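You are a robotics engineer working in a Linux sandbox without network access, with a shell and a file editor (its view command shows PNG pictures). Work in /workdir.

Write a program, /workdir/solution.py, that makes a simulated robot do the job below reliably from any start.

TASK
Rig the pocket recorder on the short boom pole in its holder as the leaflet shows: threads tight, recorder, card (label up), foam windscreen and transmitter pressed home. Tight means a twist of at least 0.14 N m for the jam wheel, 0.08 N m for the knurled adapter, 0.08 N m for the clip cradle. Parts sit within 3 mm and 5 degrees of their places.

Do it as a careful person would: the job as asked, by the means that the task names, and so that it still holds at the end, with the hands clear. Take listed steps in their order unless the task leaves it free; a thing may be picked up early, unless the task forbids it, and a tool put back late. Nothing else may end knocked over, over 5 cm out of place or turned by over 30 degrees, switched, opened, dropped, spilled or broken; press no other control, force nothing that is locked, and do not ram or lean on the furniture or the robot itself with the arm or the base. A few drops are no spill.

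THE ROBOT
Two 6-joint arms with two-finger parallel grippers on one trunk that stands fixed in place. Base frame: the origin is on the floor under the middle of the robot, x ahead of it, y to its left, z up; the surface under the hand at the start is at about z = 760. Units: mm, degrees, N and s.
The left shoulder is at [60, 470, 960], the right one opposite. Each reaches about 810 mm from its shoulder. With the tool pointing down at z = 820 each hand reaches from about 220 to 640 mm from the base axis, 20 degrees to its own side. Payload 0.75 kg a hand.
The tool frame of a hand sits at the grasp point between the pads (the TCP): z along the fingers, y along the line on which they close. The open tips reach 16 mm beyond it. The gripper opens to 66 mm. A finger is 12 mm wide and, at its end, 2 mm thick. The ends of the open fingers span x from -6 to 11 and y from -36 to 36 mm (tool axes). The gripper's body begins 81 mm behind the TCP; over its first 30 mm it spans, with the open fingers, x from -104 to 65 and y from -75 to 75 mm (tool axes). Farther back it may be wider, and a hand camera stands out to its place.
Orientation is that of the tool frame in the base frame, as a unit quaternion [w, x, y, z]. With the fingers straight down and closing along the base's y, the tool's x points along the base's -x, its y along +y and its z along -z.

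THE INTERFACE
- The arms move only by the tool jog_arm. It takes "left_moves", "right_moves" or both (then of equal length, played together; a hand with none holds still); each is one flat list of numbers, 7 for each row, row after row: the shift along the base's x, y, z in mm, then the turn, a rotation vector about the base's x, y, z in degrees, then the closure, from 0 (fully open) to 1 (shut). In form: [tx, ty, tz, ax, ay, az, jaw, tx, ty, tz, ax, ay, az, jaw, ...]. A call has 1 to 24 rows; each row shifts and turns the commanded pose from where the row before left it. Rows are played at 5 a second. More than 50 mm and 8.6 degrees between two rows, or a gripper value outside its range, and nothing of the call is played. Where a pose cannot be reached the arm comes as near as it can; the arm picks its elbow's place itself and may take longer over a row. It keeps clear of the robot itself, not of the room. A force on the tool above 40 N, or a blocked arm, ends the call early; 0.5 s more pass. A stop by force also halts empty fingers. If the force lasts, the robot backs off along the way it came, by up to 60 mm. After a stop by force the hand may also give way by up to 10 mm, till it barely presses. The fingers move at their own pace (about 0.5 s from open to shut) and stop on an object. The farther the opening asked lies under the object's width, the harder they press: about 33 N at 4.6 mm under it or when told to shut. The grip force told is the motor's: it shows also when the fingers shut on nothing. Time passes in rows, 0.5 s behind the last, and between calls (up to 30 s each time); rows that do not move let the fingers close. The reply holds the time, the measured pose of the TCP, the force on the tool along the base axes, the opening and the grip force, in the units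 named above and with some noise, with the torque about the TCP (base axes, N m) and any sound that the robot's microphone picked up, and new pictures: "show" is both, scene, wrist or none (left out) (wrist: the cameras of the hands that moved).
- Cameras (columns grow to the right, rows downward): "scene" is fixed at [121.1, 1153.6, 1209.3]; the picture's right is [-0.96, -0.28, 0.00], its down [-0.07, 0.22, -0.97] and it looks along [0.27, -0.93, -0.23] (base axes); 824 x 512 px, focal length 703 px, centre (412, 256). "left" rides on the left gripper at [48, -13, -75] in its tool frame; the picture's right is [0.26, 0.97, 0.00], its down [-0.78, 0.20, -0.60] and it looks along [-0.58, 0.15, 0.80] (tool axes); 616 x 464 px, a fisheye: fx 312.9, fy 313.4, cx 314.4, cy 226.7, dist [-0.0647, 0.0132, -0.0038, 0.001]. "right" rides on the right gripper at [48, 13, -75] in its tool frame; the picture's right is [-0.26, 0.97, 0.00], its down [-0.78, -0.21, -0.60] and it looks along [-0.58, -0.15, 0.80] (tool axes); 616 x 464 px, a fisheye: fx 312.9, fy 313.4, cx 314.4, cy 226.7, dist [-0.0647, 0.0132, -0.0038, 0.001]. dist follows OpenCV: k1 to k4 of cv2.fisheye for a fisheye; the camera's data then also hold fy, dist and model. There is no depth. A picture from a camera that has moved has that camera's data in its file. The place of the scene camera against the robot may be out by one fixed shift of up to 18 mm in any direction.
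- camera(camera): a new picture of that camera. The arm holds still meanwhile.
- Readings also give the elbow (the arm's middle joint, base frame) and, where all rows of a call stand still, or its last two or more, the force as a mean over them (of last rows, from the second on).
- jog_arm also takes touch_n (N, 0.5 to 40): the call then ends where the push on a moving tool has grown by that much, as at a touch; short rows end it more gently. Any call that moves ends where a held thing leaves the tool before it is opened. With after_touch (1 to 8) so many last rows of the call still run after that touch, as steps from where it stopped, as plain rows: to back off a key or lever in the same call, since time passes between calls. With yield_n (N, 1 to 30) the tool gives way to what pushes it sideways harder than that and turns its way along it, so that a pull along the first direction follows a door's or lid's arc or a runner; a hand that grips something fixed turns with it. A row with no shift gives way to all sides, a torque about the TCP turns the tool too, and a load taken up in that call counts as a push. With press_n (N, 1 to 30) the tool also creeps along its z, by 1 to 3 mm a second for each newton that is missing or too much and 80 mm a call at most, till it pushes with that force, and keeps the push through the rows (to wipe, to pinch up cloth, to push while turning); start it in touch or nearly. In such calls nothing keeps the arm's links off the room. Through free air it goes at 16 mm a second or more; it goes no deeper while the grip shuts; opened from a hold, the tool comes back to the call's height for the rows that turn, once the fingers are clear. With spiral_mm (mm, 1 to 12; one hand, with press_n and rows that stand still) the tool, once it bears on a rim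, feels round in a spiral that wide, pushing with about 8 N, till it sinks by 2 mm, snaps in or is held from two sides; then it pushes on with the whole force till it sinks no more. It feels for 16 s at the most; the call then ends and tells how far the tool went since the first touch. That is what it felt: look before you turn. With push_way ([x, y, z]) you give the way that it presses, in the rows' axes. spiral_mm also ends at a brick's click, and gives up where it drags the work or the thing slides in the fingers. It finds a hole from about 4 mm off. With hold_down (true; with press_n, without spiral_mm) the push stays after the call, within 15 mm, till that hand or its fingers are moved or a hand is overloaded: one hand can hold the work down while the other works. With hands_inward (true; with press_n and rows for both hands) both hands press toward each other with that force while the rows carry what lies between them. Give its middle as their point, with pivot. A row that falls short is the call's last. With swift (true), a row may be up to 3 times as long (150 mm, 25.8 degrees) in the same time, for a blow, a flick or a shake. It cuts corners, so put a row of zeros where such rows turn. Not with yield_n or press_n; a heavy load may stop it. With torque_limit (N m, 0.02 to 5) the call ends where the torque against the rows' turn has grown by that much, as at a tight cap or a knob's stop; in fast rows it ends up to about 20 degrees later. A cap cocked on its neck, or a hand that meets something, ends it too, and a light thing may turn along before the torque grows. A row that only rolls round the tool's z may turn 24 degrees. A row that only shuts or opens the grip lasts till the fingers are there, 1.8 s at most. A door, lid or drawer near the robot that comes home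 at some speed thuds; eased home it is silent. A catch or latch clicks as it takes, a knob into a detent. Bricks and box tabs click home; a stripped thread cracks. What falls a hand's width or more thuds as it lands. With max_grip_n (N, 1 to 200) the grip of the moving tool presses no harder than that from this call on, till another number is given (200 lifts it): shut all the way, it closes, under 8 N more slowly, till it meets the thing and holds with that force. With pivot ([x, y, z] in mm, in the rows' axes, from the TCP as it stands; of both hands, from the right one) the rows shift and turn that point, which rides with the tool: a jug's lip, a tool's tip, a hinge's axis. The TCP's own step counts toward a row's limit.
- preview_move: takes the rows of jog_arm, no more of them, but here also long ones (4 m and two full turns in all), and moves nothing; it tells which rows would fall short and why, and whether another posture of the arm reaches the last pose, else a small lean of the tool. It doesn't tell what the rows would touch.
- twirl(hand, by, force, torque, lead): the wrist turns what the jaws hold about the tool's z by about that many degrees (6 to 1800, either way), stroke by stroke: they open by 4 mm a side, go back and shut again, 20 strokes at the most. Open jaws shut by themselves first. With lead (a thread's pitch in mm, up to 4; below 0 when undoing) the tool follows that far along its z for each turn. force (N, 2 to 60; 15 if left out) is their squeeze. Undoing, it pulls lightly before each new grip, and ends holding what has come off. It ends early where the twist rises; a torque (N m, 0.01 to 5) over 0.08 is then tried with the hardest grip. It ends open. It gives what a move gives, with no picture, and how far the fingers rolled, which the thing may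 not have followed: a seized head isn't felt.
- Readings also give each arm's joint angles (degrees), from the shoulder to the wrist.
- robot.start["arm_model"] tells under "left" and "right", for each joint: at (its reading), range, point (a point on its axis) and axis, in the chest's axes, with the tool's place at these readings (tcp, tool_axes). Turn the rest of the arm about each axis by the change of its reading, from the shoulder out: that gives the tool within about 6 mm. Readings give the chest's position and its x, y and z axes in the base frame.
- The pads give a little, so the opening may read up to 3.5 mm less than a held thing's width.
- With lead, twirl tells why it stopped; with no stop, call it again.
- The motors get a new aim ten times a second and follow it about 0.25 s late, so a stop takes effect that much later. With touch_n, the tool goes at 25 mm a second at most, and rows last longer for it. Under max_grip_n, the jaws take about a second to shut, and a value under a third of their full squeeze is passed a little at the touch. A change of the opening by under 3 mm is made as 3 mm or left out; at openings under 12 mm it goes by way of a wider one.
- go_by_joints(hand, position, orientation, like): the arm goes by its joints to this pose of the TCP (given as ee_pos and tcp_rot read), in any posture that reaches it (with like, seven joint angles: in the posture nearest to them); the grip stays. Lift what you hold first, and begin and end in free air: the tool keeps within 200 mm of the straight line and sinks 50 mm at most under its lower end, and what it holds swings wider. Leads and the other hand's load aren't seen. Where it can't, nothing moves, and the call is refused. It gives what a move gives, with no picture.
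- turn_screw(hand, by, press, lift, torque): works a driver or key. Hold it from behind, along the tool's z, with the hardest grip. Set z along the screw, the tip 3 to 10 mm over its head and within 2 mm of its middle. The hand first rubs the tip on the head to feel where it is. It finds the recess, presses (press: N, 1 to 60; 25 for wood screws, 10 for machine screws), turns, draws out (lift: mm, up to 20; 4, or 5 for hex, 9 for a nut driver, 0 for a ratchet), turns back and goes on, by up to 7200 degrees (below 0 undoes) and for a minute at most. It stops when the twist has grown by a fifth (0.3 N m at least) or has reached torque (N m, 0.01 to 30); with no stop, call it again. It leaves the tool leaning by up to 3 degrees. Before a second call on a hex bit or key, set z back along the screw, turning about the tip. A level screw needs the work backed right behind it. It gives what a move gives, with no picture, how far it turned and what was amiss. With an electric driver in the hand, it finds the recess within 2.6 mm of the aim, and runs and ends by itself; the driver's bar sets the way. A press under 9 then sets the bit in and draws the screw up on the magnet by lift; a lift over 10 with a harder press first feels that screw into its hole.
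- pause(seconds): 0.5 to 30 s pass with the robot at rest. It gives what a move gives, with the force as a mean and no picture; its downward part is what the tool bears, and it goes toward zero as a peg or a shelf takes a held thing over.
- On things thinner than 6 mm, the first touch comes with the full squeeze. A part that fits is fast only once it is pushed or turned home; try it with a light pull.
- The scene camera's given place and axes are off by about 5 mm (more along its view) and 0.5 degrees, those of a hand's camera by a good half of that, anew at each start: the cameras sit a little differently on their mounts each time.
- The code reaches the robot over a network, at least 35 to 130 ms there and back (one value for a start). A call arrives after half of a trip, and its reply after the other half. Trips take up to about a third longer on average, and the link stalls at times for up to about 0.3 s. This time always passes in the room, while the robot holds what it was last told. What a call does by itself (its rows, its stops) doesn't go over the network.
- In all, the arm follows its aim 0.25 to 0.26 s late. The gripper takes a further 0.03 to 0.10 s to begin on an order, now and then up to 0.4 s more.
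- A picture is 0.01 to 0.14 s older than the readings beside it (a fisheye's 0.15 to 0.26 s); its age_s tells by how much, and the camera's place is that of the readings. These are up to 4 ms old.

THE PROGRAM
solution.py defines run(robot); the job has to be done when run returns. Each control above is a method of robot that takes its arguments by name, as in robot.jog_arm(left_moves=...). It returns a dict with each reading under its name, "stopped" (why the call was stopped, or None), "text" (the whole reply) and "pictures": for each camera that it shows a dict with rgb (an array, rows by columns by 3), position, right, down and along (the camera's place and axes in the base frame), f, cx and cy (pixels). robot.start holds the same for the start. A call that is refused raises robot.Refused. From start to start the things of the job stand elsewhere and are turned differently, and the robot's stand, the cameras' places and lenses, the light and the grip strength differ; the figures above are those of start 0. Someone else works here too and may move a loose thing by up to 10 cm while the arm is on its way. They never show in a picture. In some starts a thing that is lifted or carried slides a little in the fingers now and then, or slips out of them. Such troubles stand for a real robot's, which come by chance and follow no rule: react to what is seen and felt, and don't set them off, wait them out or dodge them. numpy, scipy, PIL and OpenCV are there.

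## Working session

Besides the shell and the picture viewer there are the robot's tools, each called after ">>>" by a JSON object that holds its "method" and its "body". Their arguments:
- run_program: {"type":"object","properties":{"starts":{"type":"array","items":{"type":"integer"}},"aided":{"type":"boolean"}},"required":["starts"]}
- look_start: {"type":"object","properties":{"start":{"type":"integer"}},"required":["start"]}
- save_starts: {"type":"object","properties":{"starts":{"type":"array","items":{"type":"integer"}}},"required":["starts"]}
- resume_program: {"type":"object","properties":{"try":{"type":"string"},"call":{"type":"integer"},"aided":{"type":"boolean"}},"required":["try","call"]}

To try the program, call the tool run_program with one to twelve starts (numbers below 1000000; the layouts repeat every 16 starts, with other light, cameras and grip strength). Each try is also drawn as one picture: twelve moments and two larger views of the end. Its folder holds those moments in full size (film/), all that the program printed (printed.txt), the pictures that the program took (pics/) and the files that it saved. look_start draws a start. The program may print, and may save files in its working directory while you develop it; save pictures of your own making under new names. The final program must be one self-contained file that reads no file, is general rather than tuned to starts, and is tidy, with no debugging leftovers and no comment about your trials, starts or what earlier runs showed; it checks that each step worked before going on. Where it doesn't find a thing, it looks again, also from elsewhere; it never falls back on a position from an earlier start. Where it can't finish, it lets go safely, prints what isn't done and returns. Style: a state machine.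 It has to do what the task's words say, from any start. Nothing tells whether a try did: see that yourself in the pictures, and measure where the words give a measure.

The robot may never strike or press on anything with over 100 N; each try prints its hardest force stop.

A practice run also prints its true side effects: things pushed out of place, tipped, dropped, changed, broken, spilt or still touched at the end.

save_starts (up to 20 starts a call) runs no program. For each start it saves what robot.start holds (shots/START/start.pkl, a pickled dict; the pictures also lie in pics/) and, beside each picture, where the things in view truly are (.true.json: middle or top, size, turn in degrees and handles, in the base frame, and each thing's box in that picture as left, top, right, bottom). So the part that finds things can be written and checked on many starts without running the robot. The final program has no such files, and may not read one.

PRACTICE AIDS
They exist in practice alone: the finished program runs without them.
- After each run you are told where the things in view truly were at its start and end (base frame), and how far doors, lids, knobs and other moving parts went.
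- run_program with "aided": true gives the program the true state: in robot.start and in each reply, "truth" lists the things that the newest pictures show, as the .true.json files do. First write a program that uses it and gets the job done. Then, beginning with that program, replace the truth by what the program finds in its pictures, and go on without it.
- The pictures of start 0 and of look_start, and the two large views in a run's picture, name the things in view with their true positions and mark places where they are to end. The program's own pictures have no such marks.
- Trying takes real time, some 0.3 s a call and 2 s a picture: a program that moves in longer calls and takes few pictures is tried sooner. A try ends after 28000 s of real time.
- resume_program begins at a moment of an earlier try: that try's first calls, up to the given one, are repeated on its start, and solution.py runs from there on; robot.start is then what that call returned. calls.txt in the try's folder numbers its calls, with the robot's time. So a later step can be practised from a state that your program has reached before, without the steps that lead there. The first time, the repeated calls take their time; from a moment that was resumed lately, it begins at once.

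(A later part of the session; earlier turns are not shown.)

View /workdir/shots/0/pics/000_scene.png

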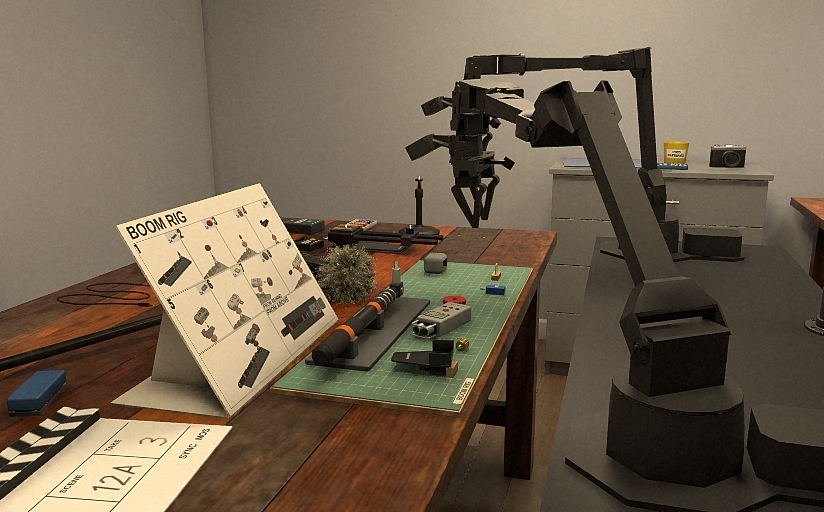

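```bash
cd /workdir; python3 -c "
import json,pickle
for i in range(16):
    d={}
    for c in ['scene','left','right']:
        for t in json.load(open(f'shots/{i}/pics/000_{c}.true.json'))['things']: d[t['name']]=t
    s=pickle.load(open(f'shots/{i}/start.pkl','rb'))
    print('==',i, s['left_ee_pos'],s['right_ee_pos'], s['chest position'], s['pictures']['scene']['position'], s['arm_model']['left']['point'][1])
    for n,t in d.items():
        print('   ',n.ljust(22),t['centre'],t.get('size'),t.get('yaw'),t.get('tilt'),t.get('foot_top_z'))
"
python3 -c "
import cv2,numpy as np
ims=[cv2.imread(f'/workdir/shots/{i}/pics/000_scene.png') for i in range(16)]
for k in range(4):
    a=ims[4*k:4*k+4]
    cv2.imwrite(f'/tmp/sc{k}.png',np.vstack([np.hstack(a[:2]),np.hstack(a[2:])]))
"
```

```text
== 0 [352.0, 24.5, 992.1] [436.7, -333.9, 1043.8] [-0.2, 0.2, 960.0] [ 121.1 1153.6 1209.3] [60.0, 470.0, 0.0]
    jam wheel              [437.0, -171.0, 776.0] [46.0, 46.0, 10.0] -14.0 0 [771.0, 780.0]
    knurled adapter        [365.0, 81.0, 780.0] [18.0, 18.0, 24.0] -100.0 90 [771.0, 789.0]
    clip cradle            [408.0, 174.0, 790.0] [59.0, 95.0, 39.0] -81.0 0 [771.0, 810.0]
    pocket recorder        [422.0, -29.0, 786.0] [52.0, 110.0, 30.0] -19.0 0 [771.0, 801.0]
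    recorder card          [388.0, -380.0, 789.0] [24.0, 2.0, 32.0] -90.0 0 [773.0, 805.0]
    foam windscreen        [538.0, -400.0, 792.0] [58.0, 42.0, 46.0] -90.0 90 [771.0, 813.0]
    plug-in transmitter    [375.0, -260.0, 779.0] [20.0, 16.0, 54.0] -90.0 90 [771.0, 787.0]
    short boom pole        [538.0, 58.0, 821.0] [110.0, 425.0, 101.0] -180.0 0 [771.0, 872.0]
    work board             [463.0, -100.0, 773.0] [800.0, 290.0, 27.0] -90.0 0 [760.0, 787.0]
    fur windscreen         [670.0, -180.0, 812.0] [107.0, 114.0, 100.0] 12.0 88 [755.0, 869.0]
    card flap              [772.0, -223.0, 836.0] None None None None
    audio recorder         [759.0, -212.0, 801.0] [70.0, 120.0, 34.0] 12.0 88 [764.0, 839.0]
    leaflet                [723.0, 184.0, 893.0] [420.0, 193.0, 265.0] -88.0 0 [760.0, 1025.0]
== 1 [349.2, 50.3, 992.2] [342.3, -356.3, 1095.2] [0.1, -0.1, 960.0] [  93.7 1199.4 1142. ] [60.0, 470.0, 0.0]
    jam wheel              [395.0, -178.0, 776.0] [46.0, 46.0, 10.0] 3.0 0 [771.0, 780.0]
    knurled adapter        [371.0, 249.0, 780.0] [18.0, 18.0, 24.0] 47.0 90 [771.0, 789.0]
    clip cradle            [382.0, 147.0, 791.0] [59.0, 95.0, 39.0] 16.0 21 [756.0, 826.0]
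    pocket recorder        [455.0, -500.0, 786.0] [52.0, 110.0, 30.0] 75.0 0 [771.0, 801.0]
    recorder card          [338.0, -380.0, 789.0] [24.0, 2.0, 32.0] -90.0 0 [773.0, 805.0]
    foam windscreen        [488.0, -400.0, 792.0] [58.0, 42.0, 46.0] -90.0 90 [771.0, 813.0]
    plug-in transmitter    [325.0, -260.0, 779.0] [20.0, 16.0, 54.0] -90.0 90 [771.0, 787.0]
    short boom pole        [488.0, 58.0, 821.0] [110.0, 425.0, 101.0] -180.0 0 [771.0, 872.0]
    work board             [413.0, -100.0, 773.0] [800.0, 290.0, 27.0] -90.0 0 [760.0, 787.0]
    fur windscreen         [633.0, -142.0, 812.0] [107.0, 114.0, 100.0] 12.0 88 [755.0, 869.0]
    leaflet                [687.0, 222.0, 893.0] [420.0, 193.0, 265.0] -88.0 0 [760.0, 1025.0]
== 2 [323.6, 141.8, 994.2] [277.4, -79.7, 1059.5] [-0.0, 0.1, 959.9] [  20.8 -772.  1178.9] [60.0, 470.0, 0.0]
    jam wheel              [328.0, 138.0, 776.0] [46.0, 46.0, 10.0] -132.0 0 [771.0, 780.0]
    knurled adapter        [340.0, -85.0, 780.0] [18.0, 18.0, 24.0] -173.0 90 [771.0, 789.0]
    clip cradle            [346.0, 280.0, 790.0] [59.0, 95.0, 39.0] -90.0 0 [771.0, 810.0]
    pocket recorder        [471.0, -148.0, 786.0] [52.0, 110.0, 30.0] 24.0 0 [771.0, 801.0]
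    recorder card          [338.0, -280.0, 789.0] [24.0, 2.0, 32.0] -90.0 0 [773.0, 805.0]
    foam windscreen        [488.0, -300.0, 792.0] [58.0, 42.0, 46.0] -90.0 90 [771.0, 813.0]
    plug-in transmitter    [325.0, -160.0, 779.0] [20.0, 16.0, 54.0] -90.0 90 [771.0, 787.0]
    short boom pole        [488.0, 157.0, 821.0] [110.0, 425.0, 101.0] 180.0 0 [771.0, 872.0]
    work board             [413.0, 0.0, 773.0] [800.0, 290.0, 27.0] -90.0 0 [760.0, 787.0]
    fur windscreen         [633.0, -55.0, 812.0] [107.0, 114.0, 100.0] 13.0 88 [755.0, 869.0]
    leaflet                [680.0, 311.0, 893.0] [420.0, 193.0, 265.0] -87.0 0 [760.0, 1025.0]
== 3 [287.8, 24.1, 1062.3] [349.8, -293.9, 1075.0] [0.0, -0.0, 960.1] [  136.  -1061.3  1123.1] [60.0, 470.0, 0.0]
    jam wheel              [368.0, -124.0, 776.0] [46.0, 46.0, 10.0] 106.0 0 [771.0, 780.0]
    knurled adapter        [397.0, -190.0, 780.0] [18.0, 18.0, 24.0] 5.0 92 [768.0, 791.0]
    clip cradle            [360.0, 206.0, 791.0] [59.0, 95.0, 39.0] -140.0 21 [756.0, 826.0]
    pocket recorder        [391.0, -541.0, 786.0] [52.0, 110.0, 30.0] 76.0 0 [771.0, 801.0]
    recorder card          [338.0, -430.0, 789.0] [24.0, 2.0, 32.0] -90.0 0 [773.0, 805.0]
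    foam windscreen        [488.0, -450.0, 792.0] [58.0, 42.0, 46.0] -90.0 90 [771.0, 813.0]
    plug-in transmitter    [325.0, -310.0, 779.0] [20.0, 16.0, 54.0] -90.0 90 [771.0, 787.0]
    short boom pole        [488.0, 8.0, 821.0] [110.0, 425.0, 101.0] -180.0 0 [771.0, 872.0]
    work board             [413.0, -150.0, 773.0] [800.0, 290.0, 27.0] -90.0 0 [760.0, 787.0]
    fur windscreen         [657.0, -197.0, 812.0] [107.0, 114.0, 100.0] 14.0 88 [755.0, 869.0]
== 4 [305.4, 180.7, 1120.1] [333.1, -116.1, 993.6] [0.3, 0.0, 960.1] [  52.3  887.4 1234.7] [60.0, 470.0, 0.0]
    jam wheel              [335.0, 183.0, 776.0] [46.0, 46.0, 10.0] -141.0 0 [771.0, 780.0]
    knurled adapter        [260.0, 136.0, 780.0] [18.0, 18.0, 24.0] 18.0 90 [771.0, 789.0]
    clip cradle            [276.0, 324.0, 791.0] [59.0, 95.0, 39.0] -11.0 21 [756.0, 826.0]
    pocket recorder        [414.0, -220.0, 786.0] [52.0, 110.0, 30.0] 142.0 0 [771.0, 801.0]
    recorder card          [288.0, -330.0, 789.0] [24.0, 2.0, 32.0] -90.0 0 [773.0, 805.0]
    foam windscreen        [438.0, -350.0, 792.0] [58.0, 42.0, 46.0] -90.0 90 [771.0, 813.0]
    plug-in transmitter    [275.0, -210.0, 779.0] [20.0, 16.0, 54.0] -90.0 90 [771.0, 787.0]
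    work board             [363.0, -50.0, 773.0] [800.0, 290.0, 27.0] -90.0 0 [760.0, 787.0]
    fur windscreen         [570.0, -73.0, 812.0] [107.0, 114.0, 100.0] 12.0 88 [755.0, 869.0]
    short boom pole        [438.0, 108.0, 821.0] [110.0, 425.0, 101.0] -180.0 0 [771.0, 872.0]
    card flap              [672.0, -116.0, 836.0] None None None None
    audio recorder         [659.0, -105.0, 801.0] [70.0, 120.0, 34.0] 12.0 88 [764.0, 839.0]
    lock wheel             [676.0, -54.0, 800.0] None None None None
    recorder cradle        [683.0, -100.0, 800.0] [77.0, 90.0, 55.0] 12.0 88 [759.0, 841.0]
    leaflet                [624.0, 291.0, 893.0] [420.0, 193.0, 265.0] -88.0 0 [760.0, 1025.0]
    microphone cable       [714.0, 1.0, 810.0] None None None None
== 5 [303.1, 183.3, 1070.6] [265.6, -112.7, 1078.6] [-0.1, -0.1, 960.1] [  36.7  889.9 1161.7] [60.0, 470.0, 0.0]
    jam wheel              [310.0, 80.0, 776.0] [46.0, 46.0, 10.0] -45.0 0 [771.0, 780.0]
    knurled adapter        [401.0, 350.0, 780.0] [18.0, 18.0, 24.0] 24.0 90 [771.0, 789.0]
    clip cradle            [345.0, 280.0, 790.0] [59.0, 95.0, 39.0] -90.0 0 [771.0, 810.0]
    pocket recorder        [344.0, -36.0, 786.0] [52.0, 110.0, 30.0] -72.0 0 [771.0, 801.0]
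    recorder card          [338.0, -280.0, 789.0] [24.0, 2.0, 32.0] -90.0 0 [773.0, 805.0]
    foam windscreen        [488.0, -300.0, 792.0] [58.0, 42.0, 46.0] -90.0 90 [771.0, 813.0]
    plug-in transmitter    [325.0, -160.0, 779.0] [20.0, 16.0, 54.0] -90.0 90 [771.0, 787.0]
    short boom pole        [488.0, 158.0, 821.0] [110.0, 425.0, 101.0] -180.0 0 [771.0, 872.0]
    work board             [413.0, 0.0, 773.0] [800.0, 290.0, 27.0] -90.0 0 [760.0, 787.0]
    fur windscreen         [615.0, -88.0, 812.0] [107.0, 114.0, 100.0] 10.0 88 [755.0, 869.0]
    leaflet                [680.0, 275.0, 893.0] [420.0, 193.0, 265.0] -90.0 0 [760.0, 1025.0]
== 6 [352.2, -1.1, 991.9] [345.5, -337.9, 1125.6] [0.2, -0.0, 959.7] [  85.1 -955.2 1138.4] [60.0, 470.0, 0.0]
    jam wheel              [323.0, -220.0, 776.0] [46.0, 46.0, 10.0] -96.0 0 [771.0, 780.0]
    knurled adapter        [352.0, 64.0, 780.0] [18.0, 18.0, 24.0] 8.0 90 [771.0, 789.0]
    clip cradle            [359.0, 142.0, 790.0] [59.0, 95.0, 39.0] -86.0 0 [771.0, 810.0]
    pocket recorder        [469.0, -306.0, 786.0] [52.0, 110.0, 30.0] 23.0 0 [771.0, 801.0]
    recorder card          [338.0, -430.0, 789.0] [24.0, 2.0, 32.0] -90.0 0 [773.0, 805.0]
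    foam windscreen        [488.0, -450.0, 792.0] [58.0, 42.0, 46.0] -90.0 90 [771.0, 813.0]
    plug-in transmitter    [325.0, -310.0, 779.0] [20.0, 16.0, 54.0] -90.0 90 [771.0, 787.0]
    short boom pole        [488.0, 8.0, 821.0] [110.0, 425.0, 101.0] -180.0 0 [771.0, 872.0]
    work board             [413.0, -150.0, 773.0] [800.0, 290.0, 27.0] -90.0 0 [760.0, 787.0]
    fur windscreen         [625.0, -177.0, 812.0] [107.0, 114.0, 100.0] 11.0 88 [755.0, 869.0]
    leaflet                [684.0, 187.0, 893.0] [420.0, 193.0, 265.0] -89.0 0 [760.0, 1025.0]
    level rocker           [699.0, -210.0, 837.0] None None None None
== 7 [328.9, 128.3, 1020.1] [330.3, -123.5, 1045.0] [-0.0, -0.1, 960.0] [ -522.1 -1855.8  1668.9] [60.0, 470.0, 0.0]
    jam wheel              [325.0, 307.0, 776.0] [46.0, 46.0, 10.0] -74.0 0 [771.0, 780.0]
    knurled adapter        [328.0, 252.0, 780.0] [18.0, 18.0, 24.0] -84.0 90 [771.0, 789.0]
    clip cradle            [361.0, 25.0, 791.0] [59.0, 95.0, 39.0] 137.0 21 [756.0, 826.0]
    pocket recorder        [416.0, -212.0, 786.0] [52.0, 110.0, 30.0] -152.0 0 [771.0, 801.0]
    recorder card          [338.0, -330.0, 789.0] [24.0, 2.0, 32.0] -90.0 0 [773.0, 805.0]
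    foam windscreen        [488.0, -350.0, 792.0] [58.0, 42.0, 46.0] -90.0 90 [771.0, 813.0]
    plug-in transmitter    [325.0, -210.0, 779.0] [20.0, 16.0, 54.0] -90.0 90 [771.0, 787.0]
    short boom pole        [488.0, 107.0, 821.0] [110.0, 425.0, 101.0] 180.0 0 [771.0, 872.0]
    work board             [413.0, -50.0, 773.0] [800.0, 290.0, 27.0] -90.0 0 [760.0, 787.0]
    fur windscreen         [617.0, -95.0, 812.0] [107.0, 114.0, 100.0] 10.0 88 [755.0, 869.0]
    leaflet                [680.0, 268.0, 893.0] [420.0, 193.0, 265.0] -90.0 0 [760.0, 1025.0]
    card flap              [718.0, -140.0, 836.0] None None None None
    audio recorder         [705.0, -129.0, 801.0] [70.0, 120.0, 34.0] 10.0 88 [764.0, 839.0]
== 8 [278.7, 219.5, 1122.7] [348.4, -47.4, 992.5] [-0.2, 0.1, 960.2] [-243.8 -458.6 1315. ] [60.0, 470.0, 0.0]
    jam wheel              [312.0, 169.0, 776.0] [46.0, 46.0, 10.0] -129.0 0 [771.0, 780.0]
    knurled adapter        [401.0, 97.0, 780.0] [18.0, 18.0, 24.0] -113.0 90 [771.0, 789.0]
    clip cradle            [356.0, 303.0, 791.0] [59.0, 95.0, 39.0] -153.0 21 [756.0, 826.0]
    pocket recorder        [449.0, -101.0, 786.0] [52.0, 110.0, 30.0] -105.0 0 [771.0, 801.0]
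    recorder card          [338.0, -180.0, 789.0] [24.0, 2.0, 32.0] -90.0 0 [773.0, 805.0]
    foam windscreen        [488.0, -200.0, 792.0] [58.0, 42.0, 46.0] -90.0 90 [771.0, 813.0]
    plug-in transmitter    [325.0, -60.0, 779.0] [20.0, 16.0, 54.0] -90.0 90 [771.0, 787.0]
    work board             [413.0, 100.0, 773.0] [800.0, 290.0, 27.0] -90.0 0 [760.0, 787.0]
    fur windscreen         [652.0, 57.0, 812.0] [107.0, 114.0, 100.0] 14.0 88 [755.0, 869.0]
    short boom pole        [488.0, 257.0, 821.0] [110.0, 425.0, 101.0] 180.0 0 [771.0, 872.0]
    audio recorder         [743.0, 30.0, 801.0] [70.0, 120.0, 34.0] 14.0 88 [764.0, 839.0]
    record key             [752.0, 7.0, 821.0] None None None None
    card flap              [756.0, 20.0, 836.0] None None None None
== 9 [286.8, -22.7, 991.5] [295.7, -437.3, 1095.8] [0.0, 0.1, 960.0] [ -100.8 -1291.3  1345.6] [60.0, 470.0, 0.0]
    jam wheel              [324.0, -268.0, 776.0] [46.0, 46.0, 10.0] 143.0 0 [771.0, 780.0]
    knurled adapter        [305.0, -195.0, 780.0] [18.0, 18.0, 24.0] 99.0 90 [771.0, 789.0]
    clip cradle            [312.0, 143.0, 791.0] [59.0, 95.0, 39.0] -40.0 21 [756.0, 826.0]
    pocket recorder        [398.0, -386.0, 786.0] [52.0, 110.0, 30.0] 71.0 0 [771.0, 801.0]
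    recorder card          [288.0, -480.0, 789.0] [24.0, 2.0, 32.0] -90.0 0 [773.0, 805.0]
    foam windscreen        [438.0, -500.0, 792.0] [58.0, 42.0, 46.0] -90.0 90 [771.0, 813.0]
    plug-in transmitter    [275.0, -360.0, 779.0] [20.0, 16.0, 54.0] -90.0 90 [771.0, 787.0]
    short boom pole        [438.0, -43.0, 821.0] [110.0, 425.0, 101.0] 180.0 0 [771.0, 872.0]
    work board             [363.0, -200.0, 773.0] [800.0, 290.0, 27.0] -90.0 0 [760.0, 787.0]
    leaflet                [630.0, 75.0, 893.0] [420.0, 193.0, 265.0] -90.0 0 [760.0, 1025.0]
    fur windscreen         [565.0, -288.0, 812.0] [107.0, 114.0, 100.0] 10.0 88 [755.0, 869.0]
== 10 [287.3, -17.7, 991.5] [298.6, -342.8, 1087.2] [-0.0, 0.1, 959.8] [ -71.6 -892.3 1239.2] [60.0, 470.0, 0.0]
    jam wheel              [312.0, -226.0, 776.0] [46.0, 46.0, 10.0] -165.0 0 [771.0, 780.0]
    knurled adapter        [267.0, -158.0, 780.0] [18.0, 18.0, 24.0] 52.0 90 [771.0, 789.0]
    clip cradle            [338.0, 187.0, 791.0] [59.0, 95.0, 39.0] 3.0 21 [756.0, 826.0]
    pocket recorder        [373.0, -333.0, 786.0] [52.0, 110.0, 30.0] -9.0 0 [771.0, 801.0]
    recorder card          [288.0, -430.0, 789.0] [24.0, 2.0, 32.0] -90.0 0 [773.0, 805.0]
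    foam windscreen        [438.0, -450.0, 792.0] [58.0, 42.0, 46.0] -90.0 90 [771.0, 813.0]
    plug-in transmitter    [275.0, -310.0, 779.0] [20.0, 16.0, 54.0] -90.0 90 [771.0, 787.0]
    short boom pole        [438.0, 8.0, 821.0] [110.0, 425.0, 101.0] -180.0 0 [771.0, 872.0]
    work board             [363.0, -150.0, 773.0] [800.0, 290.0, 27.0] -90.0 0 [760.0, 787.0]
    fur windscreen         [565.0, -225.0, 812.0] [107.0, 114.0, 100.0] 11.0 88 [755.0, 869.0]
    leaflet                [625.0, 139.0, 893.0] [420.0, 193.0, 265.0] -89.0 0 [760.0, 1025.0]
    level rocker           [639.0, -258.0, 837.0] None None None None
== 11 [286.9, -26.1, 991.7] [390.6, -433.4, 1037.5] [-0.2, -0.0, 959.9] [ -180.7 -1243.6  1375.7] [60.0, 470.0, 0.0]
    jam wheel              [293.0, -74.0, 776.0] [46.0, 46.0, 10.0] -134.0 0 [771.0, 780.0]
    knurled adapter        [325.0, -160.0, 780.0] [18.0, 18.0, 24.0] -6.0 90 [771.0, 789.0]
    clip cradle            [284.0, 64.0, 790.0] [59.0, 95.0, 39.0] -56.0 0 [771.0, 810.0]
    pocket recorder        [380.0, -334.0, 786.0] [52.0, 110.0, 30.0] -177.0 0 [771.0, 801.0]
    recorder card          [288.0, -480.0, 789.0] [24.0, 2.0, 32.0] -90.0 0 [773.0, 805.0]
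    foam windscreen        [438.0, -500.0, 792.0] [58.0, 42.0, 46.0] -90.0 90 [771.0, 813.0]
    plug-in transmitter    [275.0, -360.0, 779.0] [20.0, 16.0, 54.0] -90.0 90 [771.0, 787.0]
    short boom pole        [438.0, -43.0, 821.0] [110.0, 425.0, 101.0] 180.0 0 [771.0, 872.0]
    work board             [363.0, -200.0, 773.0] [800.0, 290.0, 27.0] -90.0 0 [760.0, 787.0]
    fur windscreen         [572.0, -275.0, 812.0] [107.0, 114.0, 100.0] 12.0 88 [755.0, 869.0]
    card flap              [674.0, -317.0, 836.0] None None None None
    record key             [669.0, -329.0, 821.0] None None None None
    leaflet                [623.0, 90.0, 893.0] [420.0, 193.0, 265.0] -88.0 0 [760.0, 1025.0]
    audio recorder         [661.0, -306.0, 801.0] [70.0, 120.0, 34.0] 12.0 88 [764.0, 839.0]
    play key               [668.0, -329.0, 801.0] None None None None
    stop key               [667.0, -329.0, 781.0] None None None None
== 12 [352.1, 1.6, 991.9] [307.7, -283.3, 1098.5] [0.1, 0.1, 960.0] [  36.  -968.8 1221.1] [60.0, 470.0, 0.0]
    jam wheel              [363.0, -15.0, 776.0] [46.0, 46.0, 10.0] 65.0 0 [771.0, 780.0]
    knurled adapter        [400.0, -200.0, 780.0] [18.0, 18.0, 24.0] -104.0 90 [771.0, 789.0]
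    clip cradle            [359.0, 91.0, 791.0] [59.0, 95.0, 39.0] 55.0 21 [756.0, 826.0]
    pocket recorder        [332.0, -249.0, 786.0] [52.0, 110.0, 30.0] -8.0 0 [771.0, 801.0]
    recorder card          [338.0, -480.0, 789.0] [24.0, 2.0, 32.0] -90.0 0 [773.0, 805.0]
    foam windscreen        [488.0, -500.0, 792.0] [58.0, 42.0, 46.0] -90.0 90 [771.0, 813.0]
    plug-in transmitter    [325.0, -360.0, 779.0] [20.0, 16.0, 54.0] -90.0 90 [771.0, 787.0]
    short boom pole        [488.0, -43.0, 821.0] [110.0, 425.0, 101.0] 180.0 0 [771.0, 872.0]
    work board             [413.0, -200.0, 773.0] [800.0, 290.0, 27.0] -90.0 0 [760.0, 787.0]
    leaflet                [681.0, 112.0, 893.0] [420.0, 193.0, 265.0] -89.0 0 [760.0, 1025.0]
    fur windscreen         [625.0, -252.0, 812.0] [107.0, 114.0, 100.0] 11.0 88 [755.0, 869.0]
== 13 [351.9, 15.8, 991.8] [312.3, -278.9, 1124.7] [-0.0, 0.1, 960.0] [   66.4 -1049.7  1161.3] [60.0, 470.0, 0.0]
    jam wheel              [305.0, 82.0, 776.0] [46.0, 46.0, 10.0] 114.0 0 [771.0, 780.0]
    knurled adapter        [329.0, -155.0, 780.0] [18.0, 18.0, 24.0] 38.0 90 [771.0, 789.0]
    clip cradle            [299.0, 224.0, 791.0] [59.0, 95.0, 39.0] 101.0 21 [756.0, 826.0]
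    pocket recorder        [384.0, -534.0, 786.0] [52.0, 110.0, 30.0] -73.0 0 [771.0, 801.0]
    recorder card          [288.0, -430.0, 789.0] [24.0, 2.0, 32.0] -90.0 0 [773.0, 805.0]
    foam windscreen        [438.0, -450.0, 792.0] [58.0, 42.0, 46.0] -90.0 90 [771.0, 813.0]
    plug-in transmitter    [275.0, -310.0, 779.0] [20.0, 16.0, 54.0] -90.0 90 [771.0, 787.0]
    short boom pole        [438.0, 7.0, 821.0] [110.0, 425.0, 101.0] 180.0 0 [771.0, 872.0]
    work board             [363.0, -150.0, 773.0] [800.0, 290.0, 27.0] -90.0 0 [760.0, 787.0]
    leaflet                [641.0, 124.0, 893.0] [420.0, 193.0, 265.0] -88.0 0 [760.0, 1025.0]
    fur windscreen         [592.0, -241.0, 812.0] [107.0, 114.0, 100.0] 12.0 88 [755.0, 869.0]
== 14 [282.1, 63.9, 1061.1] [302.5, -183.3, 1088.8] [-0.0, 0.1, 960.0] [  69.6 -827.1 1227.8] [60.0, 470.0, 0.0]
    jam wheel              [326.0, 4.0, 776.0] [46.0, 46.0, 10.0] -43.0 0 [771.0, 780.0]
    knurled adapter        [478.0, -138.0, 780.0] [18.0, 18.0, 24.0] 137.0 90 [771.0, 789.0]
    clip cradle            [352.0, 209.0, 791.0] [59.0, 95.0, 39.0] 108.0 21 [756.0, 826.0]
    pocket recorder        [358.0, -99.0, 786.0] [52.0, 110.0, 30.0] -139.0 0 [771.0, 801.0]
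    recorder card          [338.0, -330.0, 789.0] [24.0, 2.0, 32.0] -90.0 0 [773.0, 805.0]
    foam windscreen        [488.0, -350.0, 792.0] [58.0, 42.0, 46.0] -90.0 90 [771.0, 813.0]
    plug-in transmitter    [325.0, -210.0, 779.0] [20.0, 16.0, 54.0] -90.0 90 [771.0, 787.0]
    work board             [413.0, -50.0, 773.0] [800.0, 290.0, 27.0] -90.0 0 [760.0, 787.0]
    short boom pole        [488.0, 107.0, 821.0] [110.0, 425.0, 101.0] 180.0 0 [771.0, 872.0]
    fur windscreen         [644.0, -126.0, 812.0] [107.0, 114.0, 100.0] 13.0 88 [755.0, 869.0]
== 15 [288.6, -2.5, 1016.5] [296.6, -409.4, 1084.4] [-0.0, 0.2, 960.1] [-113.4 -893.9 1305.2] [60.0, 470.0, 0.0]
    jam wheel              [330.0, -239.0, 776.0] [46.0, 46.0, 10.0] -105.0 0 [771.0, 780.0]
    knurled adapter        [251.0, -115.0, 780.0] [18.0, 18.0, 24.0] 70.0 90 [771.0, 789.0]
    clip cradle            [292.0, 65.0, 790.0] [59.0, 95.0, 39.0] -109.0 0 [771.0, 810.0]
    pocket recorder        [406.0, -345.0, 786.0] [52.0, 110.0, 30.0] -38.0 0 [771.0, 801.0]
    recorder card          [288.0, -480.0, 789.0] [24.0, 2.0, 32.0] -90.0 0 [773.0, 805.0]
    foam windscreen        [438.0, -500.0, 792.0] [58.0, 42.0, 46.0] -90.0 90 [771.0, 813.0]
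    plug-in transmitter    [275.0, -360.0, 779.0] [20.0, 16.0, 54.0] -90.0 90 [771.0, 787.0]
    short boom pole        [438.0, -42.0, 821.0] [110.0, 425.0, 101.0] -180.0 0 [771.0, 872.0]
    work board             [363.0, -200.0, 773.0] [800.0, 290.0, 27.0] -90.0 0 [760.0, 787.0]
    leaflet                [622.0, 124.0, 893.0] [420.0, 193.0, 265.0] -89.0 0 [760.0, 1025.0]
    fur windscreen         [564.0, -240.0, 812.0] [107.0, 114.0, 100.0] 11.0 88 [755.0, 869.0]
    level rocker           [639.0, -273.0, 837.0] None None None None
```

View /tmp/sc0.png

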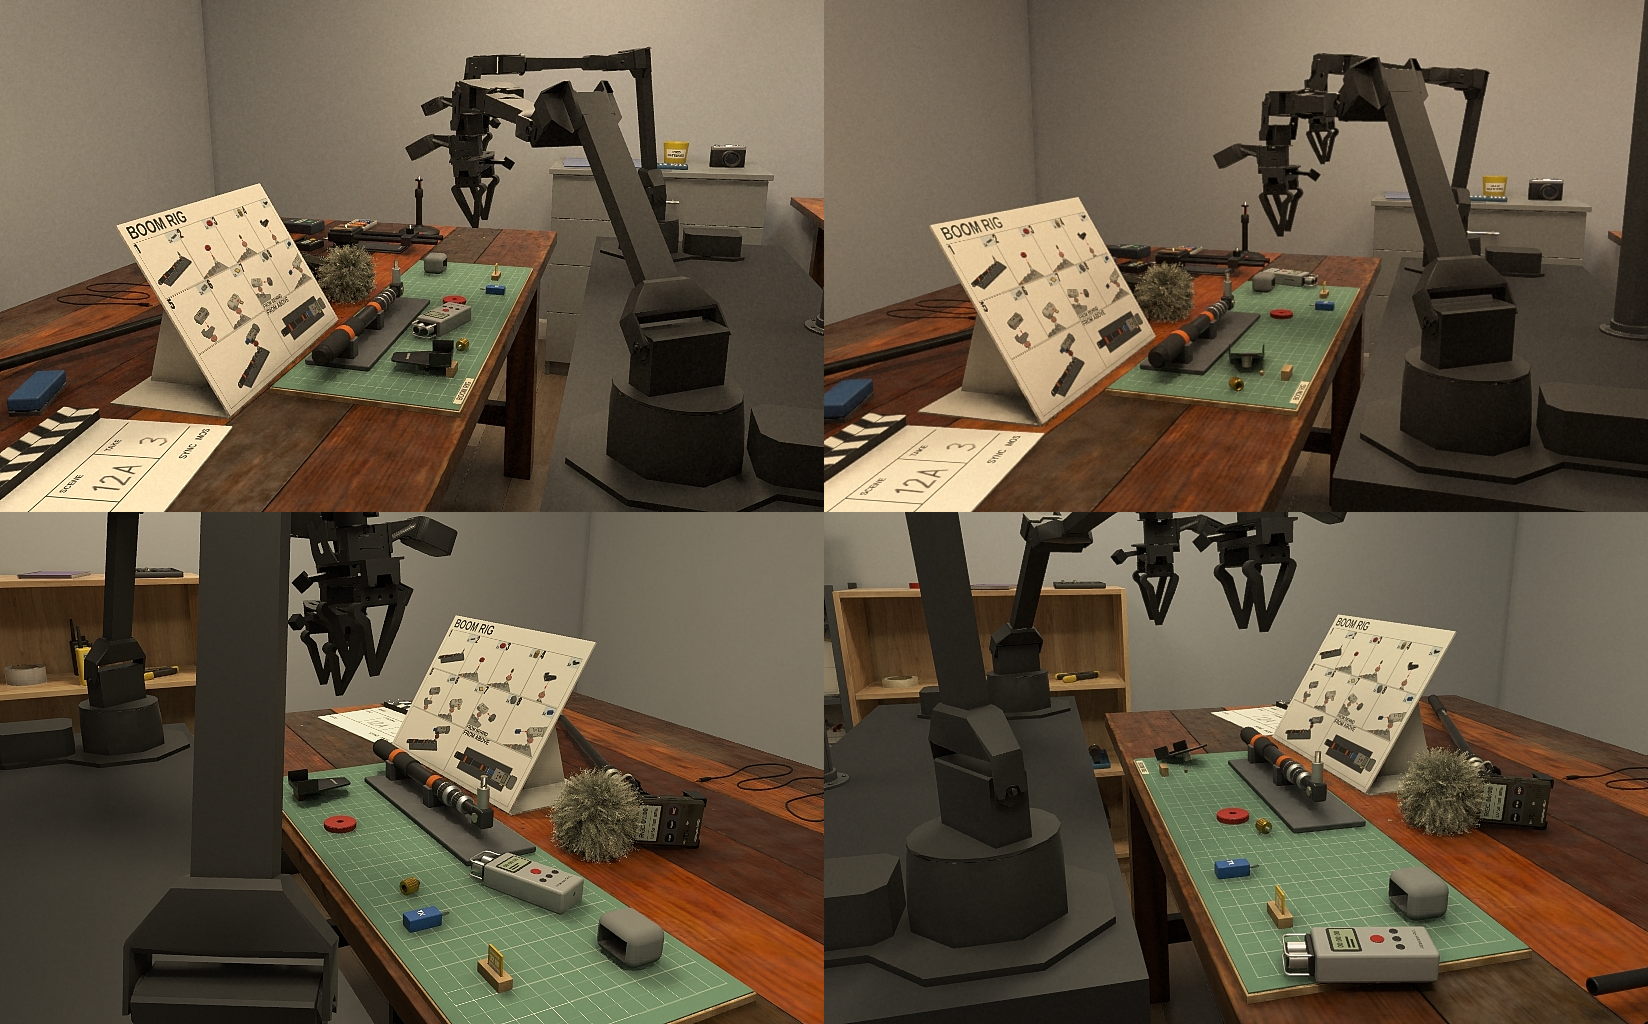

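```bash
mkdir -p /workdir/dev; cd /workdir/dev; cat > base.py <<'EOF'
import math
import numpy as np
import cv2
from scipy.spatial.transform import Rotation as Rot

def unit(v):
    v=np.asarray(v,float); return v/np.linalg.norm(v)
def quat_R(q):
    return Rot.from_quat([q[1],q[2],q[3],q[0]]).as_matrix()
def R_quat(R):
    x,y,z,w=Rot.from_matrix(R).as_quat(); return [float(w),float(x),float(y),float(z)]
def rv(v):
    return Rot.from_rotvec(np.radians(np.asarray(v,float))).as_matrix()
def vr(R):
    return np.degrees(Rot.from_matrix(R).as_rotvec())
DOWN=np.array([[-1.,0,0],[0,1,0],[0,0,-1]])
def frame(z,y):
    z=unit(z); y=np.asarray(y,float); y=unit(y-z*(y@z)); return np.column_stack([np.cross(y,z),y,z])
def down(yaw): return rv([0,0,yaw])@DOWN
CAM_P={'left':np.array([48.,-13,-75]),'right':np.array([48.,13,-75])}
CAM_R={'left':np.array([[0.26,0.97,0],[-0.78,0.20,-0.60],[-0.58,0.15,0.80]]).T,'right':np.array([[-0.26,0.97,0],[-0.78,-0.21,-0.60],[-0.58,-0.15,0.80]]).T}
for k in CAM_R: CAM_R[k]=Rot.from_matrix(CAM_R[k]).as_matrix()

class Arm:
    def __init__(s,robot,side):
        s.robot=robot; s.side=side; s.take(robot.start); s.cp=s.p.copy(); s.cR=s.R.copy(); s.jaw=0.0
    def take(s,r):
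        s.last=r
        s.p=np.array(r[s.side+'_ee_pos'],float); s.R=quat_R(r[s.side+'_tcp_rot'])
        s.f=np.array(r[s.side+'_ft_force']); s.m=np.array(r[s.side+'_moment']); s.gap=r[s.side+'_finger_gap']; s.q=r[s.side+'_joint angles']
    def rows(s,p,R,step=45,ang=8,jaw=None,nmin=1):
        d=np.asarray(p,float)-s.cp; w=vr(R@s.cR.T)
        n=max(nmin,int(math.ceil(np.linalg.norm(d)/step)),int(math.ceil(np.linalg.norm(w)/ang)))
        j=s.jaw if jaw is None else jaw
        return [list(d/n)+list(w/n)+[j] for _ in range(n)]
    def play(s,rows,**kw):
        for i in range(0,len(rows),24):
            part=rows[i:i+24]
            r=s.robot.jog_arm(**{s.side+'_moves':[float(x) for row in part for x in row]},**kw)
            for row in part:
                s.cp=s.cp+np.array(row[:3]); s.cR=rv(row[3:6])@s.cR; s.jaw=row[6]
            s.take(r)
            if r['stopped']: print('STOP',r['stopped']); break
        return r
    def go(s,p,R=None,step=45,ang=8,jaw=None,**kw):
        return s.play(s.rows(p,s.cR if R is None else R,step,ang,jaw),**kw)
    def look_pose(s,campos,target,upish):
        al=unit(np.asarray(target,float)-campos); dn=-np.asarray(upish,float); dn=unit(dn-al*(dn@al)); rt=np.cross(dn,al)
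        R=np.column_stack([rt,dn,al])@CAM_R[s.side].T
        return np.asarray(campos,float)-R@CAM_P[s.side],R
    def shot(s):
        r=s.robot.camera(camera=s.side); return r['pictures'][s.side]
EOF
cat > e1.py <<'EOF'
def run(robot):
    L=Arm(robot,'left'); Rr=Arm(robot,'right')
    T={t['name']:t for t in robot.start['truth']} if isinstance(robot.start['truth'],list) else robot.start['truth']
    print(T.keys())
    c=np.array([723.,184,893]); n=unit([-0.82,0,0.57]); up=unit([0.57,0,0.82])
    c=np.array([705.,184,893])
    for off,d in [((0,0),260),((100,50),170),((-100,50),170),((100,-50),170),((-100,-50),170),((0,0),170)]:
        t=c+np.array([0,off[0],0])+up*off[1]
        p,R=L.look_pose(t+n*d,t,-up)
        print('want',p,R_quat(R))
        r=L.go(p,R)
        print(r['text'])
        L.shot()
EOF
cat base.py e1.py > ../solution.py
```

```text
(no output)
```

>>> {"method": "run_program", "body": {"starts": [0], "aided": true}}

```text
start 0: the program ran to its end; ended at 9 s after 12 calls; force stops 0; side effects: none; picture: runs/002_start0/film.png
truly, at the start (base frame, mm): jam wheel middle [437.0, -171.0, 776.0], turned -14.0 degrees; knurled adapter middle [365.0, 81.0, 780.0], turned -100.0 degrees; clip cradle middle [408.0, 174.0, 790.0], turned -81.0 degrees; pocket recorder middle [422.0, -29.0, 786.0], turned -19.0 degrees; recorder card middle [388.0, -380.0, 789.0], turned -90.0 degrees; foam windscreen middle [538.0, -400.0, 792.0], turned -90.0 degrees; plug-in transmitter middle [375.0, -260.0, 779.0], turned -90.0 degrees; short boom pole middle [538.0, 58.0, 821.0], turned -180.0 degrees; work board middle [463.0, -100.0, 773.0], turned -90.0 degrees; fur windscreen middle [670.0, -180.0, 812.0], turned 12.0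 degrees; card flap middle [772.0, -223.0, 836.0], turned to 0.9 degrees (shut 0.0, open 140.0); audio recorder middle [759.0, -212.0, 801.0], turned 12.0 degrees; leaflet middle [723.0, 184.0, 893.0], turned -88.0 degrees
truly, at the end (base frame, mm): jam wheel middle [437.0, -171.0, 776.0], turned -14.0 degrees; knurled adapter middle [365.0, 81.0, 780.0], turned -100.0 degrees; clip cradle middle [408.0, 174.0, 790.0], turned -81.0 degrees; pocket recorder middle [422.0, -29.0, 786.0], turned -19.0 degrees; recorder card middle [388.0, -380.0, 789.0], turned -90.0 degrees; foam windscreen middle [538.0, -400.0, 792.0], turned -90.0 degrees; plug-in transmitter middle [375.0, -260.0, 779.0], turned -90.0 degrees; leaflet middle [723.0, 184.0, 893.0], turned -88.0 degrees; clapperboard middle [700.0, 570.0, 770.0], turned -81.0 degrees; clapper stick middle [808.0, 587.0, 769.0], turned to 0.0 degrees (shut 0.0, open 45.0); board eraser middle [920.0, 416.0, 774.0], turned -68.0 degrees; short boom pole middle [538.0, 58.0, 821.0], turned -180.0 degrees; fur windscreen middle [670.0, -180.0, 812.0], turned 12.0 degrees; work board middle [463.0, -100.0, 773.0], turned -90.0 degrees; card flap middle [772.0, -223.0, 836.0], turned to 0.9 degrees (shut 0.0, open 140.0); audio recorder middle [759.0, -212.0, 801.0], turned 12.0 degrees
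truly, parts that move: card flap turns from 0 (shut) to 140 (open) degrees: 0.9 at the start, 0.9 to 0.9 on the way, 0.9 at the end; big lock collar turns from 0 (shut) to 120 (open) degrees: 0 at the start, 0 to 0 on the way, 0 at the end; small lock collar turns from 0 (shut) to 120 (open) degrees: 0 at the start, 0 to 0 on the way, 0 at the end; cable tie strap turns from 0 (shut) to 80 (open) degrees: -0 at the start, -0 to -0 on the way, -0 at the end; clapper stick turns from 0 (shut) to 45 (open) degrees: 0 at the start, 0 to 0 on the way, 0 at the end
eft_ee_pos: [598.0, 473.7, 886.0]
left_tcp_rot: [0.144, 0.127, 0.981, 0.007]
left_ft_force: [8.3, -0.6, -1.5]
left_moment: [0.07, 0.02, 0.03]
left_finger_gap: 66.0
left_finger_force: 0.1
left_joint angles: [-1.0, 30.3, 0.0, 81.5, 2.1, 51.8, -16.9]
left_elbow: [263.0, 474.3, 1189.1]
right_ee_pos: [437.1, -333.8, 1043.6]
right_tcp_rot: [-0.008, -0.001, 1.0, -0.003]
right_ft_force: [2.4, 0.5, 0.7]
right_moment: [-0.02, 0.03, 0.01]
right_finger_gap: 66.0
right_finger_force: 0.0
right_joint angles: [19.8, 8.7, 0.0, 82.1, 0.1, 90.1, 19.6]
right_elbow: [158.0, -434.9, 1248.0]
left joints allow a turn about the tool's z of: [150.0, -190.0]
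chest position: [-0.2, 0.2, 960.0]
chest axes: [[1.0, 0.0, 0.0], [0.0, 1.0, 0.0], [0.0, 0.0, 1.0]]
want [607.76759757  84.3438743  893.55161563] [0.15890972274935627, 0.1264415762929636, 0.9789532273076758, 0.020268363134681822]
time: 7.7
left_ee_pos: [596.2, 273.6, 894.3]
left_tcp_rot: [0.151, 0.133, 0.979, 0.009]
left_ft_force: [-7.7, 2.6, 0.0]
left_moment: [-0.03, -0.03, -0.06]
left_finger_gap: 66.0
left_finger_force: 0.1
left_joint angles: [21.9, 36.2, 0.0, 69.7, -6.2, 57.6, 9.0]
left_elbow: [269.0, 386.0, 1166.8]
right_ee_pos: [437.0, -333.8, 1043.6]
right_tcp_rot: [-0.008, -0.001, 1.0, -0.003]
right_ft_force: [0.8, 1.1, 0.8]
right_moment: [0.01, 0.04, 0.03]
right_finger_gap: 66.0
right_finger_force: 0.1
right_joint angles: [19.8, 8.7, 0.0, 82.2, 0.1, 90.1, 19.6]
right_elbow: [158.0, -434.9, 1248.0]
left joints allow a turn about the tool's z of: [180.0, -160.0]
chest position: [-0.2, 0.2, 960.0]
chest axes: [[1.0, 0.0, 0.0], [0.0, 1.0, 0.0], [0.0, 0.0, 1.0]]
want [636.30615066 184.3438743  934.60707796] [0.15890972274935627, 0.1264415762929636, 0.9789532273076758, 0.020268363134681822]
time: 8.9
left_ee_pos: [623.8, 374.3, 920.7]
left_tcp_rot: [0.139, 0.128, 0.982, 0.011]
left_ft_force: [-0.4, -0.8, -2.6]
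left_moment: [-0.01, -0.04, 0.05]
left_finger_gap: 66.0
left_finger_force: 0.1
left_joint angles: [10.3, 35.4, 0.0, 65.6, -2.2, 63.1, -3.9]
left_elbow: [279.0, 430.0, 1170.1]
right_ee_pos: [437.0, -333.8, 1043.6]
right_tcp_rot: [-0.008, -0.001, 1.0, -0.003]
right_ft_force: [1.7, 0.0, 0.2]
right_moment: [0.0, 0.07, 0.01]
right_finger_gap: 66.0
right_finger_force: 0.1
right_joint angles: [19.8, 8.7, 0.0, 82.2, 0.1, 90.1, 19.6]
right_elbow: [158.0, -434.9, 1248.0]
left joints allow a turn about the tool's z of: [170.0, -180.0]
chest position: [-0.2, 0.2, 960.0]
chest axes: [[1.0, 0.0, 0.0], [0.0, 1.0, 0.0], [0.0, 0.0, 1.0]]
```

```bash
cd /workdir/runs/002_start0; ls . pics film; cat calls.txt; grep -v -E "^right|^chest" printed.txt | head -60
```

```text
.:
calls.txt
film
film.png
pics
printed.txt
solution.py

film:
00_0s.png
01_0s.png
02_0s.png
03_6s.png
04_6s.png
05_6s.png
06_6s.png
07_6s.png
08_6s.png
09_9s.png
10_9s.png
11_9s.png

pics:
000_left.json
000_left.png
000_right.json
000_right.png
000_scene.json
000_scene.png
002_left.json
002_left.png
004_left.json
004_left.png
006_left.json
006_left.png
009_left.json
009_left.png
011_left.json
011_left.png
013_left.json
013_left.png
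1 1.8 s jog_arm
2 1.9 s camera
3 3.3 s jog_arm
4 3.3 s camera
5 4.1 s jog_arm
6 4.2 s camera
7 6.0 s jog_arm
8 6.1 s camera
9 7.7 s jog_arm
10 7.8 s camera
11 8.9 s jog_arm
12 9.0 s camera
dict_keys(['jam wheel', 'knurled adapter', 'clip cradle', 'pocket recorder', 'recorder card', 'foam windscreen', 'plug-in transmitter', 'short boom pole', 'work board', 'fur windscreen', 'card flap', 'audio recorder', 'leaflet'])
want [562.40631846 184.3438743  985.97647352] [0.158909722749356, 0.1264415762929636, 0.9789532273076759, 0.020268363134681795]
time: 1.8
left_ee_pos: [559.2, 185.5, 987.1]
left_tcp_rot: [0.149, 0.126, 0.981, 0.015]
left_ft_force: [-7.4, 5.7, -2.1]
left_moment: [-0.03, 0.07, 0.06]
left_finger_gap: 66.0
left_finger_force: 0.0
left_joint angles: [32.7, 35.7, 0.0, 52.5, -9.1, 77.2, 19.0]
left_elbow: [248.0, 349.0, 1169.1]
left joints allow a turn about the tool's z of: [190.0, -150.0]
want [664.84470375 284.3438743  975.6625403 ] [0.15890972274935597, 0.1264415762929636, 0.9789532273076759, 0.020268363134681777]
time: 3.3
left_ee_pos: [656.7, 278.4, 978.1]
left_tcp_rot: [0.153, 0.128, 0.98, 0.012]
left_ft_force: [-3.6, 1.7, 0.6]
left_moment: [0.03, -0.05, 0.02]
left_finger_gap: 66.0
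left_finger_force: 0.1
left_joint angles: [19.3, 57.5, 0.0, 13.5, -4.9, 92.1, 3.6]
left_elbow: [329.0, 376.1, 1071.0]
left hand out of reach, approached as far as the arm can: row 4 (row 4: the arm is stretched; short by 11.0 mm and 0.0 degrees)
left joints allow a turn about the tool's z of: [170.0, -170.0]
want [664.84470375  84.3438743  975.6625403 ] [0.15890972274935597, 0.1264415762929636, 0.9789532273076759, 0.020268363134681777]
time: 4.1
left_ee_pos: [656.4, 277.9, 977.3]
left_tcp_rot: [0.151, 0.129, 0.98, 0.011]
left_ft_force: [-3.1, 1.4, 1.3]
left_moment: [0.07, 0.03, -0.03]
left_finger_gap: 66.0
left_finger_force: 0.2
left_joint angles: [19.3, 57.7, 0.0, 13.3, -4.8, 92.3, 3.5]
left_elbow: [329.1, 375.0, 1069.9]
left hand out of reach, approached as far as the arm can: row 1 (row 1: the arm is stretched; short by 37.0 mm and 0.0 degrees)
left joints allow a turn about the tool's z of: [170.0, -170.0]
want [607.76759757 284.3438743  893.55161563] [0.15890972274935627, 0.1264415762929636, 0.9789532273076758, 0.020268363134681822]
time: 6.0
left_ee_pos: [598.0, 473.7, 886.0]
left_tcp_rot: [0.144, 0.127, 0.981, 0.007]
left_ft_force: [8.3, -0.6, -1.5]
left_moment: [0.07, 0.02, 0.03]
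left_finger_gap: 66.0
left_finger_force: 0.1
left_joint angles: [-1.0, 30.3, 0.0, 81.5, 2.1, 51.8, -16.9]
left_elbow: [263.0, 474.3, 1189.1]
left joints allow a turn about the tool's z of: [150.0, -190.0]
want [607.76759757  84.3438743  893.55161563] [0.15890972274935627, 0.1264415762929636, 0.9789532273076758, 0.020268363134681822]
time: 7.7
left_ee_pos: [596.2, 273.6, 894.3]
left_tcp_rot: [0.151, 0.133, 0.979, 0.009]
left_ft_force: [-7.7, 2.6, 0.0]
left_moment: [-0.03, -0.03, -0.06]
left_finger_gap: 66.0
left_finger_force: 0.1
left_joint angles: [21.9, 36.2, 0.0, 69.7, -6.2, 57.6, 9.0]
left_elbow: [269.0, 386.0, 1166.8]
left joints allow a turn about the tool's z of: [180.0, -160.0]
want [636.30615066 184.3438743  934.60707796] [0.15890972274935627, 0.1264415762929636, 0.9789532273076758, 0.020268363134681822]
time: 8.9
```

```bash
cd /workdir/runs/002_start0/pics; python3 -c "
import cv2,numpy as np
for n in ['002','004','011','013']:
    im=cv2.imread(n+'_left.png'); im=cv2.rotate(im,cv2.ROTATE_180)
    cv2.imwrite('/tmp/l'+n+'.png',cv2.resize(im,None,fx=2.5,fy=2.5,interpolation=cv2.INTER_CUBIC))
"
```

```text
(no output)
```

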